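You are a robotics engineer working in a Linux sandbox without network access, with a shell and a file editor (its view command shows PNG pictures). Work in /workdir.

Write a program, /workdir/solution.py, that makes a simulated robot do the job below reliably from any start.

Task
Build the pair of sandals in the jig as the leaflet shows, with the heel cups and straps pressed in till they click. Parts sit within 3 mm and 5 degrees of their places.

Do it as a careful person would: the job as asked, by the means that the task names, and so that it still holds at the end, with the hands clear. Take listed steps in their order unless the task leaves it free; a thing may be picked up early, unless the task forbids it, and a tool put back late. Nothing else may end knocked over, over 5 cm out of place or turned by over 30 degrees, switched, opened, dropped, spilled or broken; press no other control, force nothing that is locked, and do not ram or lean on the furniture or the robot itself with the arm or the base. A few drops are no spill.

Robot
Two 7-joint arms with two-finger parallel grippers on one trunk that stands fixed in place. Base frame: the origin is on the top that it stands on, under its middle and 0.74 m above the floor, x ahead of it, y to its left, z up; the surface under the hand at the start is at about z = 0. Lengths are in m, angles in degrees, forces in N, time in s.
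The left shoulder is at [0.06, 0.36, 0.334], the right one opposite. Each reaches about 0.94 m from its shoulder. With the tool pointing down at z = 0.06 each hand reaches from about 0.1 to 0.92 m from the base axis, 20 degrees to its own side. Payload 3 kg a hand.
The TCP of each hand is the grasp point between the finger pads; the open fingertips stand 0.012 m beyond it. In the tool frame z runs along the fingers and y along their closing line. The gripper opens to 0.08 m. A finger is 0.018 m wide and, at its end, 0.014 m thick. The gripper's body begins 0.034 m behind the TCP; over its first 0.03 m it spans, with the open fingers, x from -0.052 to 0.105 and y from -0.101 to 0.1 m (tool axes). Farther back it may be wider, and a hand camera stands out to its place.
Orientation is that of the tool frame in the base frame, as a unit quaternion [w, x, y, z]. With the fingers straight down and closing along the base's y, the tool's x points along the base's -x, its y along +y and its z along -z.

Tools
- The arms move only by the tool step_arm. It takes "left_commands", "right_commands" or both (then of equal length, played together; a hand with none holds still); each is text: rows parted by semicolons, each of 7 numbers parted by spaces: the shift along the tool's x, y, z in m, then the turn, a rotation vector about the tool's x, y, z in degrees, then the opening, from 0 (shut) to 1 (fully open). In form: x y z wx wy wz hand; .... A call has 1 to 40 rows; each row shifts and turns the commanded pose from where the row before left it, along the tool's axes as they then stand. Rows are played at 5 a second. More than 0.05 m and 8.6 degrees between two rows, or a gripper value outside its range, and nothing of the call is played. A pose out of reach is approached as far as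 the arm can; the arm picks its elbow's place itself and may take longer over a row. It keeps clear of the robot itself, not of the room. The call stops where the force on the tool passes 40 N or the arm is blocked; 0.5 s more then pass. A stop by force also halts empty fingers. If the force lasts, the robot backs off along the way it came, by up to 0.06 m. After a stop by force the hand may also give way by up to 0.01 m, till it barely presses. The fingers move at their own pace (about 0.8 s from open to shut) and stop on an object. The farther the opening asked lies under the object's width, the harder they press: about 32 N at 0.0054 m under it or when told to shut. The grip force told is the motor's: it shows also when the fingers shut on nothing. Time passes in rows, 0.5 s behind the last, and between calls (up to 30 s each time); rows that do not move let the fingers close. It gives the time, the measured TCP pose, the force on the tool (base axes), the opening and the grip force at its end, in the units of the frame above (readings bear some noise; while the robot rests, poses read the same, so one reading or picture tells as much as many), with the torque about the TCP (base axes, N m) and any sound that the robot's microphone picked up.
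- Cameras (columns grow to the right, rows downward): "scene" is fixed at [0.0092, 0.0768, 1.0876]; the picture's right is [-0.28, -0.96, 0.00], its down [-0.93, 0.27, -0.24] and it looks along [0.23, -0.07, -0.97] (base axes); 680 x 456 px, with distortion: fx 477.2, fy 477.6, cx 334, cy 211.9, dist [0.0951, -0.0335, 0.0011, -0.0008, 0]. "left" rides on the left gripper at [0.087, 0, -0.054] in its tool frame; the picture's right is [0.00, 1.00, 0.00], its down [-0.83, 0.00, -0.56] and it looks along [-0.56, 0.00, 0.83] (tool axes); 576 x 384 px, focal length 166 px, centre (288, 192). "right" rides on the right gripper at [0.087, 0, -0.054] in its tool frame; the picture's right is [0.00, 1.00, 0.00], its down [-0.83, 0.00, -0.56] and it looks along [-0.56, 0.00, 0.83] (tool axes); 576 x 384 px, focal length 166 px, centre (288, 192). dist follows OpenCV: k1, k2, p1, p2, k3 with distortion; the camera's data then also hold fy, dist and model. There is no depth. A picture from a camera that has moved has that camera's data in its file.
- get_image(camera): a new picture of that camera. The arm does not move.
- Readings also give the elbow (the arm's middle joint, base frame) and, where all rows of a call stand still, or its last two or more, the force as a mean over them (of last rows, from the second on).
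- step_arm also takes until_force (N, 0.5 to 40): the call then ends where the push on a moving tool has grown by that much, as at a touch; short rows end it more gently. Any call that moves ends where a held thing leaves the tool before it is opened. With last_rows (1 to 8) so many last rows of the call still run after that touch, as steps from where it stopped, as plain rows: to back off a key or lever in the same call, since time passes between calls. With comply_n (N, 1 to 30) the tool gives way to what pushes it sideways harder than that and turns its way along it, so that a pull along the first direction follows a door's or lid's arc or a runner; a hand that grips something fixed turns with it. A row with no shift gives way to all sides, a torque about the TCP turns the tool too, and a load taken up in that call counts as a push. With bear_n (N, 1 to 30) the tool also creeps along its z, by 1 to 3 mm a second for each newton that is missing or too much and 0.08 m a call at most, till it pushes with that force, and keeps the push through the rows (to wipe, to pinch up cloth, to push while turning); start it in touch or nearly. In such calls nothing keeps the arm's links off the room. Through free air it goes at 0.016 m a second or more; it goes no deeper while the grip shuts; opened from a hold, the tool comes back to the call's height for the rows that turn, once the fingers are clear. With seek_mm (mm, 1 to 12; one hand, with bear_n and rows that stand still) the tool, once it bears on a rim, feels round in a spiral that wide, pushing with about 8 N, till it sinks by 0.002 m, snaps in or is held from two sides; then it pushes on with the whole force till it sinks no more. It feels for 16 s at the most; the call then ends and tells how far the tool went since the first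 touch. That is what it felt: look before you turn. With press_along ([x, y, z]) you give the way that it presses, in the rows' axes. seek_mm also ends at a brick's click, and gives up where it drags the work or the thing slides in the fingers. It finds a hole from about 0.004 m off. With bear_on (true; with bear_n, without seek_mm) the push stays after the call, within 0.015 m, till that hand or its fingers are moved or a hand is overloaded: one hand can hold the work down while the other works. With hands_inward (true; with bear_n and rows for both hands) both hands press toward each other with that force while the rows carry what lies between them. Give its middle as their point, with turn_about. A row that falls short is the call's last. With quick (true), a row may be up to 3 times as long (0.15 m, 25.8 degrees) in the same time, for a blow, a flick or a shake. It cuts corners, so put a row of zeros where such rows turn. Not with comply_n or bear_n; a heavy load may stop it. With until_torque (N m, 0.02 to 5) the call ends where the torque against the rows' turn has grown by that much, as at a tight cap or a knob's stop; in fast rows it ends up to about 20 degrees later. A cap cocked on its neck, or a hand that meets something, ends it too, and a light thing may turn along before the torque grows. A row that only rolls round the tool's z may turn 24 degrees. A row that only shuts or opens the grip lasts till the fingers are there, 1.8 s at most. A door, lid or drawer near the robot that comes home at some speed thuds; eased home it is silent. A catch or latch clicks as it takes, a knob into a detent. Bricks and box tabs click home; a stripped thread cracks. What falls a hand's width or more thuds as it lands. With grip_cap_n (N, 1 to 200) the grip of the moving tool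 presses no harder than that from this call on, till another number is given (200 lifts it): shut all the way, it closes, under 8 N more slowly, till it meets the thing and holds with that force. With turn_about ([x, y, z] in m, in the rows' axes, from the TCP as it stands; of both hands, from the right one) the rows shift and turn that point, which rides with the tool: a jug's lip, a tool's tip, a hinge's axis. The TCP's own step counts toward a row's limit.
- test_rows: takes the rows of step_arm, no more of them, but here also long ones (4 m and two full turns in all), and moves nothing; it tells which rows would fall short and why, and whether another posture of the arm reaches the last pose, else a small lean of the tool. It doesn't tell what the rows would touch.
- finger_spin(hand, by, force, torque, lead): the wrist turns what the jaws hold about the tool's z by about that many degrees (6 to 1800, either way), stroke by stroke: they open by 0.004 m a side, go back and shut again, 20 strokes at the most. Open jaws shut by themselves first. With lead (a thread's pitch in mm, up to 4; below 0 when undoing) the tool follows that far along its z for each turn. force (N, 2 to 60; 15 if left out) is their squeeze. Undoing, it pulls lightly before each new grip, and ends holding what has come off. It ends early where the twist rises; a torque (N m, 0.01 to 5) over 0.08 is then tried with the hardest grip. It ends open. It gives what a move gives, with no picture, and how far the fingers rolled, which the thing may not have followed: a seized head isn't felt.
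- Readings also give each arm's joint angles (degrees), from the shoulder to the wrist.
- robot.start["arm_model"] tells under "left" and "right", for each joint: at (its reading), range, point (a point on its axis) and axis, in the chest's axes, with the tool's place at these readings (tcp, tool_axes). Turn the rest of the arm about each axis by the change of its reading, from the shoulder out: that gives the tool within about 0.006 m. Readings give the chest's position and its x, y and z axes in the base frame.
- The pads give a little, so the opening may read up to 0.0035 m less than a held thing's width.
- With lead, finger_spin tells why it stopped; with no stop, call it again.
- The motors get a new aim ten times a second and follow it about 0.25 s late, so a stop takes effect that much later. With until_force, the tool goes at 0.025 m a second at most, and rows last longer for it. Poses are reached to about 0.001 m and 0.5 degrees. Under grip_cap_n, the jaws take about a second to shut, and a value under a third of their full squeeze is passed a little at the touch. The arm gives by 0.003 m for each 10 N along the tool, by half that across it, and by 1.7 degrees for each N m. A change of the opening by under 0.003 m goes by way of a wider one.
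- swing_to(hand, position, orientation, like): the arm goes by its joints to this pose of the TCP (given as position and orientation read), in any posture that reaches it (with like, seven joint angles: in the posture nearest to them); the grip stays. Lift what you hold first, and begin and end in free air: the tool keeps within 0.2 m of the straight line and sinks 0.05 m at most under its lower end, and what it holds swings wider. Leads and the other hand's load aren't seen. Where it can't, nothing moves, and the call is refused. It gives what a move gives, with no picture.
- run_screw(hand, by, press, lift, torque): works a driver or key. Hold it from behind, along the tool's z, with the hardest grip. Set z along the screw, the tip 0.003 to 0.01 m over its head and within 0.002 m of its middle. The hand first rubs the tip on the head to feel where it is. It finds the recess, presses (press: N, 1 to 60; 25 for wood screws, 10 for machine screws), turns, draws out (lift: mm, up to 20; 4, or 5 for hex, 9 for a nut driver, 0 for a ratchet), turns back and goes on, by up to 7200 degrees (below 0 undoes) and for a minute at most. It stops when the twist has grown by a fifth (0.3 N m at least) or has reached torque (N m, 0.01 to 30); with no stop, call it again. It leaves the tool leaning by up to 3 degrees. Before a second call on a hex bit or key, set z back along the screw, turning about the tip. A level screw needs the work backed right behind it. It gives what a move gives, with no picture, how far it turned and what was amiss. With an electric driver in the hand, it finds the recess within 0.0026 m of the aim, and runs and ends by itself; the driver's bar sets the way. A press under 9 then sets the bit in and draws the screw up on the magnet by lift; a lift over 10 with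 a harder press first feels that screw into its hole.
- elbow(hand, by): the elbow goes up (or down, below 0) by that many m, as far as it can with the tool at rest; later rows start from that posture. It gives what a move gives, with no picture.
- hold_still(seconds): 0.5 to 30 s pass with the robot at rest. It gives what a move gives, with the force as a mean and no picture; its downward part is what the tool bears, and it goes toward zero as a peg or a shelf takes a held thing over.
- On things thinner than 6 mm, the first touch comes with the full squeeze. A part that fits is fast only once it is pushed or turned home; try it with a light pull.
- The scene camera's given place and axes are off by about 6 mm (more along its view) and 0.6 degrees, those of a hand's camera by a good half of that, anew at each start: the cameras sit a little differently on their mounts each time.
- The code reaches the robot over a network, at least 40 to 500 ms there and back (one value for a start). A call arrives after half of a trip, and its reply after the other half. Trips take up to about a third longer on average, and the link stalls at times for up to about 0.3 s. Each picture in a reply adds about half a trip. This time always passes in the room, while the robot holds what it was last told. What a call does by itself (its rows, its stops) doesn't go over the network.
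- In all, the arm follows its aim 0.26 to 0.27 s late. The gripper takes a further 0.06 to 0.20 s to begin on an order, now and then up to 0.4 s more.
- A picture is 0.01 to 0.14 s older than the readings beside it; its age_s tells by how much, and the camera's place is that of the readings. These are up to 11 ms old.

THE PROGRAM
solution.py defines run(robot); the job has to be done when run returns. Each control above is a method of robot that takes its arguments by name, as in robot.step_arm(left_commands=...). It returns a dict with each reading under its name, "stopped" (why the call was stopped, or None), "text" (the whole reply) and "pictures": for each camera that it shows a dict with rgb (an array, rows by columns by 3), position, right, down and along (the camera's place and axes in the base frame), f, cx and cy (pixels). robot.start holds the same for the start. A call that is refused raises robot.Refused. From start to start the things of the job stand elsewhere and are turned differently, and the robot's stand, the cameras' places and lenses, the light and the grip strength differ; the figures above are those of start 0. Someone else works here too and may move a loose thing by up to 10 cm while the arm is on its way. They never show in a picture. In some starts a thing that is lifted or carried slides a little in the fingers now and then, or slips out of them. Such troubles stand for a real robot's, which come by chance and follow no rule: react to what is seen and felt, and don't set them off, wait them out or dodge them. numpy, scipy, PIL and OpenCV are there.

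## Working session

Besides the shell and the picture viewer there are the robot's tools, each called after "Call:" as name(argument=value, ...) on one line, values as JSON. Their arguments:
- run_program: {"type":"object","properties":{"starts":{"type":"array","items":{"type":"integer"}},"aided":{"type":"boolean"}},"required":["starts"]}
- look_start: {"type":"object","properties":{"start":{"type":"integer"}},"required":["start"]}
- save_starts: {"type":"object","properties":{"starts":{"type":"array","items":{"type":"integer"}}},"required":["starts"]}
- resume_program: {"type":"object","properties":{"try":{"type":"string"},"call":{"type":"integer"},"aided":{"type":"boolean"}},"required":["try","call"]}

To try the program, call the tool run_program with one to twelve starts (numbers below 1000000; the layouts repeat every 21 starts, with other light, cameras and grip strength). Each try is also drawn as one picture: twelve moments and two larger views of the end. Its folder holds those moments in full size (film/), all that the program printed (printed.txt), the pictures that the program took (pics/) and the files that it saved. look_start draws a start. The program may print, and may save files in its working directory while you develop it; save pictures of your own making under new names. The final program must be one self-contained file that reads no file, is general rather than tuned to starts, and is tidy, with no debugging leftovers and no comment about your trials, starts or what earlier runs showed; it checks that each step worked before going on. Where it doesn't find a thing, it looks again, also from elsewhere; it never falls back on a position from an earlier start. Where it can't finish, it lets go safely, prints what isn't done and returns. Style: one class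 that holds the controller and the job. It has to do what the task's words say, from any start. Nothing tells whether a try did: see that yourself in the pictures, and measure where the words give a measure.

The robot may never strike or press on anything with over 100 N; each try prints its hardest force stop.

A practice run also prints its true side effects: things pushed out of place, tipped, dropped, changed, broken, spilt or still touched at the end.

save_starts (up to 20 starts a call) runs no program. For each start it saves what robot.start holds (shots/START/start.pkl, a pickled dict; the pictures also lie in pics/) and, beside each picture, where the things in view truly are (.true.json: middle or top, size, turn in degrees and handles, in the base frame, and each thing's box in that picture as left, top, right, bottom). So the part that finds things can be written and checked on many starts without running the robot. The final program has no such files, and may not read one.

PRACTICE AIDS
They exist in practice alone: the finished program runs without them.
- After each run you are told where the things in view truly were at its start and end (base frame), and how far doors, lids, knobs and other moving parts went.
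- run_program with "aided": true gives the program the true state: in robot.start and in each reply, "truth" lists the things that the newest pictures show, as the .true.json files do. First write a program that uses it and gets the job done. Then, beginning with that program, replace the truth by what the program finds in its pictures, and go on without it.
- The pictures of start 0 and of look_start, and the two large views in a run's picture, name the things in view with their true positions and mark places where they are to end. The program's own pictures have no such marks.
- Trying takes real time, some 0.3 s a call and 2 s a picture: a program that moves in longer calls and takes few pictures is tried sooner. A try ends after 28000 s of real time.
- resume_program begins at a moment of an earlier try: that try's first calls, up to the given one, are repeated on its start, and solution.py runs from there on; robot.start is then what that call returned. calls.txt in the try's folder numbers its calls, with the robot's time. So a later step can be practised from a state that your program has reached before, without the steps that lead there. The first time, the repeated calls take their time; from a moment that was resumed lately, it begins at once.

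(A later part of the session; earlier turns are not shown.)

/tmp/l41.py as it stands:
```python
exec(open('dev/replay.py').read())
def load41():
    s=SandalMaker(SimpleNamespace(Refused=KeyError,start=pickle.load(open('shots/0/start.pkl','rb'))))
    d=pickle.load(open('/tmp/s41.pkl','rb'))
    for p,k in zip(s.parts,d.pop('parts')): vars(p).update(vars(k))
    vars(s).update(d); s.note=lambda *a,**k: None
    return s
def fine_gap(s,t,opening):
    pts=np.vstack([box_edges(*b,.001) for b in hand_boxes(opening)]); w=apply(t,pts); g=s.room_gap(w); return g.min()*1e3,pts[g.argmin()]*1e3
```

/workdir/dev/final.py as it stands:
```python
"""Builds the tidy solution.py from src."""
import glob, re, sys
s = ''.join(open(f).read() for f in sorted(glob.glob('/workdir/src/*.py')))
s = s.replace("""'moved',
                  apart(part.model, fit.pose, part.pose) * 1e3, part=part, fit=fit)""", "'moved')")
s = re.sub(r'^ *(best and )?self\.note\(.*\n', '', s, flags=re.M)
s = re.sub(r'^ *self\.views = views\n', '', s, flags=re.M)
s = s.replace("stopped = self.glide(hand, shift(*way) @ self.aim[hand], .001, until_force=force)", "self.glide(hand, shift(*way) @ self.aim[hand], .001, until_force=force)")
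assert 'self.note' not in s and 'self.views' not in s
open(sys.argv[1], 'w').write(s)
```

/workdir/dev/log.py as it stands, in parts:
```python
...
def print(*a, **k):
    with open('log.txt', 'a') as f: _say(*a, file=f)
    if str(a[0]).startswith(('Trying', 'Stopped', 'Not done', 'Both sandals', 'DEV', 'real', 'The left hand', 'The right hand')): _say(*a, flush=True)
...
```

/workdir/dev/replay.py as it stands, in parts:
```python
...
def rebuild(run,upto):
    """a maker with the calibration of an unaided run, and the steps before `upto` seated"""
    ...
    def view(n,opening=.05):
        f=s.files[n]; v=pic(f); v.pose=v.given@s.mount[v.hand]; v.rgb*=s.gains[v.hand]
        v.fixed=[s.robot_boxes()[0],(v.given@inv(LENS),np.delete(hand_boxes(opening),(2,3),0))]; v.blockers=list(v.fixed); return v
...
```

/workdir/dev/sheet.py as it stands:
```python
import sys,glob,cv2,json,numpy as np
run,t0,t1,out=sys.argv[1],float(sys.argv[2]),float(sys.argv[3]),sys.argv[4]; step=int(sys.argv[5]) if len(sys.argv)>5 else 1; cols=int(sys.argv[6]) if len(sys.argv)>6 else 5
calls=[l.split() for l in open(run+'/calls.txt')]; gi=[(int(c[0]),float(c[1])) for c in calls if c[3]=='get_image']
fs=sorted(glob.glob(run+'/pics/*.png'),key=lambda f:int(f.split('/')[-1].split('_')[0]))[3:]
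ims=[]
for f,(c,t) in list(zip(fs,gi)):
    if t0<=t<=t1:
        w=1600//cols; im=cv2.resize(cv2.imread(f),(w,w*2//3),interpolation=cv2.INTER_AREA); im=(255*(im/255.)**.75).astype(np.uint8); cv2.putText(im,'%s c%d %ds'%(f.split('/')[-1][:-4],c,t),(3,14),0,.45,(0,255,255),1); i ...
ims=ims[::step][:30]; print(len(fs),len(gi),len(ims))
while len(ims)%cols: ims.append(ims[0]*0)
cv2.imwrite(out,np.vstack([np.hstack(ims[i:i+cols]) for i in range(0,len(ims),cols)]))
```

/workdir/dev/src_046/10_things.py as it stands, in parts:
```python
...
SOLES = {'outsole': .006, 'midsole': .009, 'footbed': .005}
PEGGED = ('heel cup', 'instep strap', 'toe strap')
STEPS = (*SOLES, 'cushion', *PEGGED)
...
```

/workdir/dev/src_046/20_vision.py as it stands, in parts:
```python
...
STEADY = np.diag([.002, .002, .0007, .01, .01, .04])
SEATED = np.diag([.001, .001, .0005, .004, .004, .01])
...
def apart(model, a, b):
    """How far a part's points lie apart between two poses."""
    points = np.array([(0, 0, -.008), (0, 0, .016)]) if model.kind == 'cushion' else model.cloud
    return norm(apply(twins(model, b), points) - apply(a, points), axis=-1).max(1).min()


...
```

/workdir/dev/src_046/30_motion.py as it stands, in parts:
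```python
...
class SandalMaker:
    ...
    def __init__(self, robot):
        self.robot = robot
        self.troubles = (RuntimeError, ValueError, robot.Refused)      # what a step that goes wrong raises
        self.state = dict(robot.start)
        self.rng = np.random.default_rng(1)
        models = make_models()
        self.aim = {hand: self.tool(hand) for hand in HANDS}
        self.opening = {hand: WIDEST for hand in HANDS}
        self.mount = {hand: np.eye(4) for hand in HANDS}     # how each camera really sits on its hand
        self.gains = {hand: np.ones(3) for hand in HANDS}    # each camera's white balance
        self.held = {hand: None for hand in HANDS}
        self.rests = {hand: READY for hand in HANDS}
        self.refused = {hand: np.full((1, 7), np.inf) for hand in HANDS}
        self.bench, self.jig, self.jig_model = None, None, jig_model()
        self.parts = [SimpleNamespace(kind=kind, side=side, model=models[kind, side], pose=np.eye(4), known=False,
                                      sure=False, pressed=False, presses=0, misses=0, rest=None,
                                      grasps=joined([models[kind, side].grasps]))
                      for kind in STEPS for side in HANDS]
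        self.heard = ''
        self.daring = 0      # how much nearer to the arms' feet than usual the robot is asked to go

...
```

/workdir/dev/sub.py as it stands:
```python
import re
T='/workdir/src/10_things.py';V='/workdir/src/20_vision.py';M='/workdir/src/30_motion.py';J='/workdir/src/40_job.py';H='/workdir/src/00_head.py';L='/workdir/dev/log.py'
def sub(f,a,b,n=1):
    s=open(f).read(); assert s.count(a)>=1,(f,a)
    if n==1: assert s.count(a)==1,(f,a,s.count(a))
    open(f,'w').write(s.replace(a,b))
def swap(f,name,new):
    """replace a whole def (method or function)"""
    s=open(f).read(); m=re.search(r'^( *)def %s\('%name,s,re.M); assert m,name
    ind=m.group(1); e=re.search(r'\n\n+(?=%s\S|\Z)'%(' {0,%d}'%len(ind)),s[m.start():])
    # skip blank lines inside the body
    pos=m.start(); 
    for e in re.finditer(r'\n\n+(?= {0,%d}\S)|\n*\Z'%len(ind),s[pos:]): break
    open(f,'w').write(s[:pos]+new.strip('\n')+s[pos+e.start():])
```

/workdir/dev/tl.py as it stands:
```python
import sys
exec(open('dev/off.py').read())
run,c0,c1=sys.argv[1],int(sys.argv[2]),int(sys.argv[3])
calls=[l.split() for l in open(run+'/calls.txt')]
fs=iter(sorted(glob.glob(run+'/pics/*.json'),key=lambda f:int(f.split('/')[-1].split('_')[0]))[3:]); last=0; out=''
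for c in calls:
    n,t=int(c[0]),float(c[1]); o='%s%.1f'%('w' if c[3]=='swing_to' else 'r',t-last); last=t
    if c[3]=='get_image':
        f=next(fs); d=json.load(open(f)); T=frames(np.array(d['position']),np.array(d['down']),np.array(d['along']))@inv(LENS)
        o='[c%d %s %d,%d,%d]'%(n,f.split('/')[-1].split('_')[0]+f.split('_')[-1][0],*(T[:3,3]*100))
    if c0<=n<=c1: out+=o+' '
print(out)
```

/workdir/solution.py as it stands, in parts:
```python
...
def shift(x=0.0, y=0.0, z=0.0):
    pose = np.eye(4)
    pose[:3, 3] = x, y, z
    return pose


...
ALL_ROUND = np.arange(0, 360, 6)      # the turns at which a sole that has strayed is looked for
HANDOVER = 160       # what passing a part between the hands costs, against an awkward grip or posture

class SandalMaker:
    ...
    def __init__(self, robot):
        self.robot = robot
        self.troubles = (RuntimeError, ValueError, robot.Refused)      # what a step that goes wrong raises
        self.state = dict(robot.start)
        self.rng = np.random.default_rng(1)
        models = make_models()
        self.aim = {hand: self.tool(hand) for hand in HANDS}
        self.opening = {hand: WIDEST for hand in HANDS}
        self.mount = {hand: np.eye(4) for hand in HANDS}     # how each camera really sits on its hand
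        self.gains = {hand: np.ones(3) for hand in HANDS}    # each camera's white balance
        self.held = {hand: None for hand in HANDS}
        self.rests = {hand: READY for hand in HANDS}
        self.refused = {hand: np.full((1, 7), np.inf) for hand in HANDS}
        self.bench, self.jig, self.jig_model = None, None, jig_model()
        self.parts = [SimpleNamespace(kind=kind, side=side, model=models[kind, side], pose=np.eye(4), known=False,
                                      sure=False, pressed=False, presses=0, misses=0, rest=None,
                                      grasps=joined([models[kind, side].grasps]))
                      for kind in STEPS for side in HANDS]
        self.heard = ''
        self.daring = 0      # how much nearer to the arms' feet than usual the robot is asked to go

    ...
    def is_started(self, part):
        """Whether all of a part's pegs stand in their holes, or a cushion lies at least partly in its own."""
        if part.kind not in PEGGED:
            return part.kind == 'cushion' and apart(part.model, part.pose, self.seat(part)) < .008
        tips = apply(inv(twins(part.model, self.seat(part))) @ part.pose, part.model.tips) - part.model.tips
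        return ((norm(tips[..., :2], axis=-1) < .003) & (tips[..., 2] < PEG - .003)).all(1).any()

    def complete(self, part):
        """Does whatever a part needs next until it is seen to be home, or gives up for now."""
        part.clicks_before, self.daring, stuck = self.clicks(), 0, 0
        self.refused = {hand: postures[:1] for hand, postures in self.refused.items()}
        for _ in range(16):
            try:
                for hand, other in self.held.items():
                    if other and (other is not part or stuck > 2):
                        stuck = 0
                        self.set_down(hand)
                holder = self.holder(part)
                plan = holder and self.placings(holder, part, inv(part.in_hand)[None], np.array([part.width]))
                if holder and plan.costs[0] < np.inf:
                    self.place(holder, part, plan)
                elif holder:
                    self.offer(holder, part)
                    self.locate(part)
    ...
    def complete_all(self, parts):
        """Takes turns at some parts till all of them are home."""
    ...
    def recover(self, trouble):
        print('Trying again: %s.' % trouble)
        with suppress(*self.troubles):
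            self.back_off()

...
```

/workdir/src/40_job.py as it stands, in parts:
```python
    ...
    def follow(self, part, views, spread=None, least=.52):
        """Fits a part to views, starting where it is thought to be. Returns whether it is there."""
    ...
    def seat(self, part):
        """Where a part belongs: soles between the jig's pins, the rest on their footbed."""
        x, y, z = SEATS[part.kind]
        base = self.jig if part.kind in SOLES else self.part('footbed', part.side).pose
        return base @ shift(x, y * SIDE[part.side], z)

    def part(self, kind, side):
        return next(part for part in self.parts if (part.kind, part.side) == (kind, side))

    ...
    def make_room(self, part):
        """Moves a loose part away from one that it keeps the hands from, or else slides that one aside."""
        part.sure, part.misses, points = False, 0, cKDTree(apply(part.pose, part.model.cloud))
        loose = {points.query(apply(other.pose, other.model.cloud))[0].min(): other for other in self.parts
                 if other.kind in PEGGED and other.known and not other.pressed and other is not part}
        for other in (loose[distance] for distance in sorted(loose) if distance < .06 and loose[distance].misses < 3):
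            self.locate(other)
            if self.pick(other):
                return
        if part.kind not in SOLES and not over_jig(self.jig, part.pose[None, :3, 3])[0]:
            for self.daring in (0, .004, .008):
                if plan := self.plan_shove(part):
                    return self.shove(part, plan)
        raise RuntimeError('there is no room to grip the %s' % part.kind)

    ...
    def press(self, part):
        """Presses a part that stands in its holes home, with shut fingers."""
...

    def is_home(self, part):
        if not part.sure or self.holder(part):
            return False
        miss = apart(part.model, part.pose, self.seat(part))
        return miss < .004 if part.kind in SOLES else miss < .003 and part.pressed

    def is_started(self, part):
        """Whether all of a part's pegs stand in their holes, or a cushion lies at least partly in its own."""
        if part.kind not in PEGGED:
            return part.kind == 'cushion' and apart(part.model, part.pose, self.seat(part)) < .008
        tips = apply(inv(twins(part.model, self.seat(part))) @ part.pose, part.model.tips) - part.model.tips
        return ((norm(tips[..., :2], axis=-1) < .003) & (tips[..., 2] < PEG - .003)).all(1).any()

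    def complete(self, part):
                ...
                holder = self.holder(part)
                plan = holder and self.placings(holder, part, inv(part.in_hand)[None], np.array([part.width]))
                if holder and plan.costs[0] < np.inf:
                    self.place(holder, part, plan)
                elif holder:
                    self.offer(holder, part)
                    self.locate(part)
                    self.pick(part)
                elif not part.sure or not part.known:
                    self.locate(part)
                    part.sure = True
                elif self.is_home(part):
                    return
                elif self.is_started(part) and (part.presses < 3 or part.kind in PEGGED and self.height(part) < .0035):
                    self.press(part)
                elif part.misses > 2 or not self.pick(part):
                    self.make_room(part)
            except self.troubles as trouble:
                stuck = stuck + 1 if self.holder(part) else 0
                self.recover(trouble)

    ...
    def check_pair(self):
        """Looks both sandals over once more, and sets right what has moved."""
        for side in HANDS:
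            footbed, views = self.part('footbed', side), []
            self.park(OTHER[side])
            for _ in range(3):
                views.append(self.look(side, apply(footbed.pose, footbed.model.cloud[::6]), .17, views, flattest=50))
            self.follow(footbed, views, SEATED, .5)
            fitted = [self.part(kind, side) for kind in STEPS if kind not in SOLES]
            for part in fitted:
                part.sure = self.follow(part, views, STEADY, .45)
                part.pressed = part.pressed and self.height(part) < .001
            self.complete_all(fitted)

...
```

View /workdir/v/a.png

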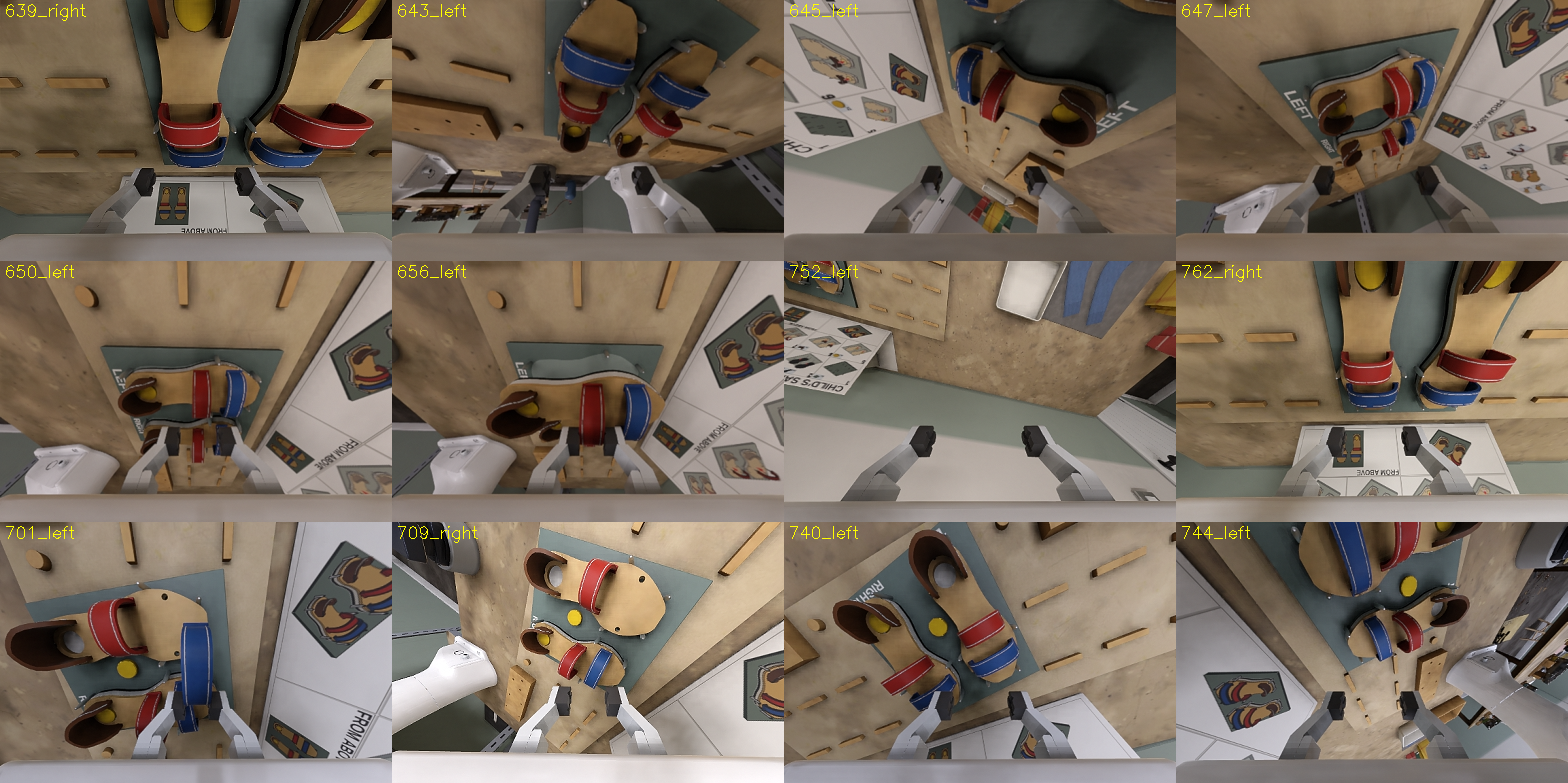

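```bash
cd /workdir; export OMP_NUM_THREADS=1 OPENBLAS_NUM_THREADS=1; cat > /tmp/e.py <<'EOF'
exec(open('dev/sub.py').read())
sub(M,"sure=False, pressed=False, presses=0, misses=0, rest=None,","sure=False, pressed=False, fast=False, presses=0, misses=0, rest=None,")
sub(J,'''    def is_home(self, part):
        if not part.sure''','''    def is_home(self, part):
        """Whether a part is in its seat and pressed. One that was once seen clicked home stays fast in its soles."""
        if part.fast:
            return part.pressed
        if not part.sure''')
sub(J,'''        if part.kind not in PEGGED:
            return part.kind == 'cushion' and apart(''','''        if part.kind not in PEGGED or part.pressed:
            return part.kind not in SOLES and apart(''')
sub(J,'''"""Whether all of a part's pegs stand in their holes, or a cushion lies at least partly in its own."""''','''"""Whether all of a part's pegs stand in their holes, or a cushion or a pressed part is near its seat."""''')
sub(J,'''                elif not part.sure or not part.known:
''','''                elif not (part.fast or part.sure and part.known):
''')
sub(J,'''                elif self.is_home(part):
                    return
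                elif self.is_started''','''                elif self.is_home(part):
                    part.fast = part.kind in PEGGED
                    return
                elif part.fast:
                    part.pose = self.seat(part)
                    self.press(part)
                elif self.is_started''')
sub(J,"and other.known and not other.pressed and other is not part}","and other.known and not (other.pressed or other.fast or other is part)}")
sub(J,'''            for part in fitted:
                part.sure = self.follow(''','''            for part in fitted:
                part.pose = self.seat(part) if part.fast else part.pose
                part.sure = self.follow(''')
EOF
python3 /tmp/e.py; python3 dev/tl.py runs/046_start48 535 600; echo; cat > /tmp/r.py <<'EOF'
exec(open('dev/replay.py').read())
s=rebuild('runs/046_start42','toe strap')
for p in s.parts: p.pose=s.seat(p); p.known=p.sure=p.pressed=True
vs=[s.view(n) for n in (643,645,647)]
s.follow(s.part('footbed','left'),vs,SEATED,.5)
for k in STEPS[3:]: s.follow(s.part(k,'left'),vs,STEADY,.45)
EOF
timeout 60 python3 /tmp/r.py; T0=$(awk '$1==545{print $2}' runs/046_start48/calls.txt); T1=$(awk '$1==600{print $2}' runs/046_start48/calls.txt); python3 dev/sheet.py runs/046_start48 $T0 $T1 v/a.png
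```

```text
w2.3 r4.6 r1.9 r2.3 w1.3 w1.4 [c541 595r 43,-21,9] w3.6 [c543 597r 41,-26,13] w2.8 w2.3 r1.5 [c547 601r 40,-26,7] w1.2 r2.3 r1.9 r2.1 r2.3 [c553 607r 40,-26,10] w1.7 w2.8 w2.9 w1.1 w1.6 w2.4 [c560 615l 39,11,14] [c561 616l 39,11,14] [c562 617r 41,-6,9] w1.5 [c564 619l 39,11,14] [c565 620r 41,-6,7] r5.8 r1.1 r2.3 [c569 624l 39,11,14] [c570 625r 41,-6,9] w2.8 w1.8 w2.4 w1.3 [c575 630l 25,15,9] w2.8 w2.5 [c578 633l 22,14,11] w4.1 r1.3 w2.4 r0.9 r2.4 r5.3 w1.4 w1.5 [c587 642r 16,16,4] w1.2 r2.3 r1.1 r2.1 r2.4 [c593 649r 16,16,7] w4.8 w2.3 w1.7 [c597 653r 19,6,15] w3.4 [c599 655l 31,9,14] w4.1 

jig 0.92 [ 0.37 -0.11  0.   -0.    0.   -0.  ] 
fit left footbed 0.68 moved 2.61 [ 0.95 -1.29  0.08 -0.04  0.08  0.67]
fit left cushion 0.74 moved 2.47 [-0.46 -0.38 -0.28  0.04 -0.08 -0.65]
fit left heel cup 0.76 moved 3.83 [ 0.72 -0.7  -0.1  -0.06  0.06  0.97]
fit left instep strap 0.75 moved 2.44 [ 0.37  0.09  0.56 -0.23 -0.31  0.61]
fit left toe strap 0.80 moved 1.63 [ 0.15  0.33  0.53  0.21  0.06 -0.07]
545 545 15
```

View /workdir/v/a.png

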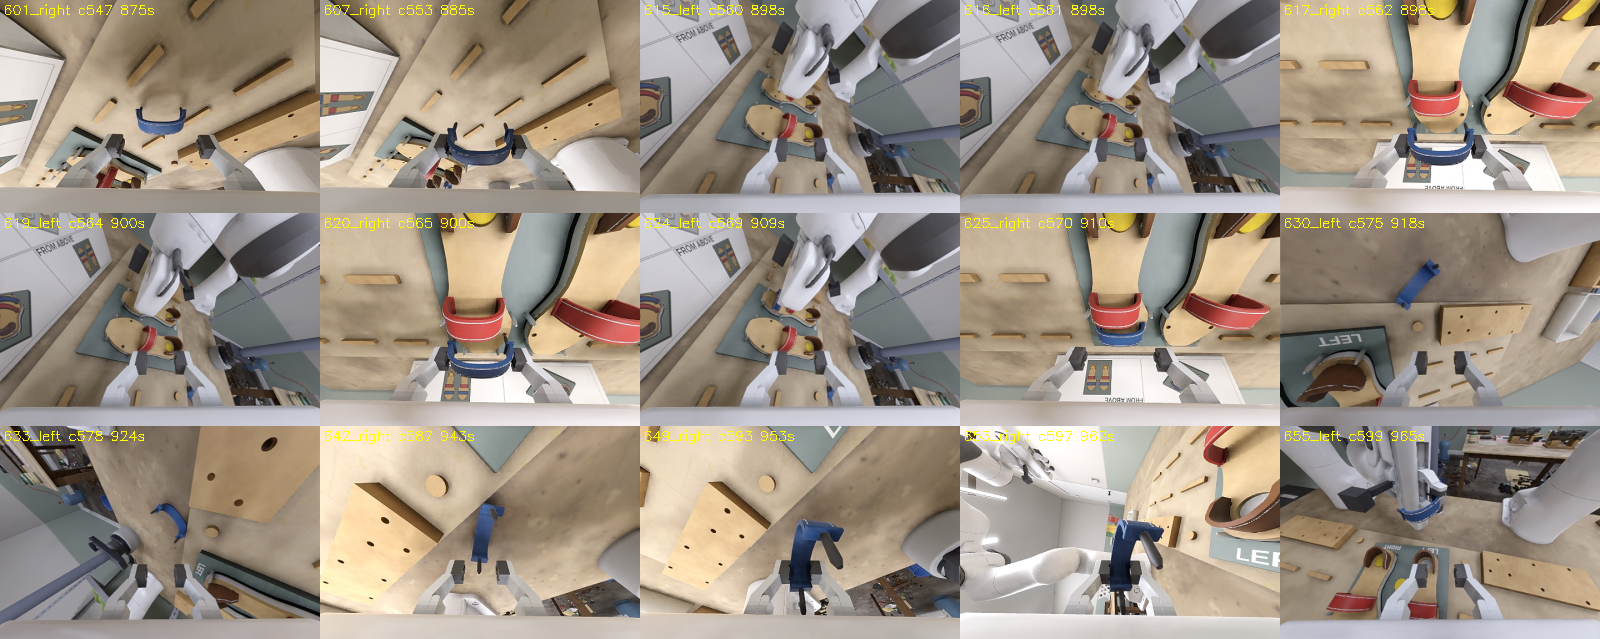

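```bash
cd /workdir; export OMP_NUM_THREADS=1 OPENBLAS_NUM_THREADS=1; cat > /tmp/e.py <<'EOF'
exec(open('dev/sub.py').read())
sub(M,"HANDOVER = 160 ","PATIENCE = 20        # after so many setbacks the job is given up\nHANDOVER = 160 ")
sub(M,"        self.heard = ''\n","        self.heard, self.setbacks = '', 0\n")
sub(J,"        for _ in range(16):\n            try:\n","        for _ in range(16):\n            if self.setbacks >= PATIENCE and not self.is_home(part):\n                return\n            try:\n")
sub(J,"        print('Trying again: %s.' % trouble)\n","        print('Trying again: %s.' % trouble)\n        self.setbacks += 1\n")
EOF
python3 /tmp/e.py; python3 dev/final.py /workdir/solution.py; awk 'length>120' solution.py; python3 -c "import solution"; cp solution.py dev/final_047.py; diff dev/final_046.py solution.py; cat > /tmp/r.py <<'EOF'
exec(open('/tmp/l41.py').read())
s=load41(); p=s.part('heel cup','left'); s.complete(p); print(p.fast, s.is_home(p))
def press(q): print('press'); q.pressed=True
s.press=press; s.pick=lambda q: print('PICK'); p.pressed=p.sure=False; p.pose=shift(.01)@p.pose; s.complete_all([p]); print(s.is_home(p), s.setbacks)
c=s.part('cushion','left'); print(s.is_started(c), s.is_started(s.part('footbed','left')))
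EOF
timeout 40 python3 /tmp/r.py
```

```text
950a951
> PATIENCE = 20        # after so many setbacks the job is given up
972c973
<                                       sure=False, pressed=False, presses=0, misses=0, rest=None,
---
>                                       sure=False, pressed=False, fast=False, presses=0, misses=0, rest=None,
975c976
<         self.heard = ''
---
>         self.heard, self.setbacks = '', 0
1684c1685
<                  if other.kind in PEGGED and other.known and not other.pressed and other is not part}
---
>                  if other.kind in PEGGED and other.known and not (other.pressed or other.fast or other is part)}
1906a1908,1910
>         """Whether a part is in its seat and pressed. One that was once seen clicked home stays fast in its soles."""
>         if part.fast:
>             return part.pressed
1913,1915c1917,1919
<         """Whether all of a part's pegs stand in their holes, or a cushion lies at least partly in its own."""
<         if part.kind not in PEGGED:
<             return part.kind == 'cushion' and apart(part.model, part.pose, self.seat(part)) < .008
---
>         """Whether all of a part's pegs stand in their holes, or a cushion or a pressed part is near its seat."""
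>         if part.kind not in PEGGED or part.pressed:
>             return part.kind not in SOLES and apart(part.model, part.pose, self.seat(part)) < .008
1923a1928,1929
>             if self.setbacks >= PATIENCE and not self.is_home(part):
>                 return
1937c1943
<                 elif not part.sure or not part.known:
---
>                 elif not (part.fast or part.sure and part.known):
1940a1947
>                     part.fast = part.kind in PEGGED
1941a1949,1951
>                 elif part.fast:
>                     part.pose = self.seat(part)
>                     self.press(part)
1969a1980
>         self.setbacks += 1
2014a2026
>                 part.pose = self.seat(part) if part.fast else part.pose
True True
press
True 0
True False
```

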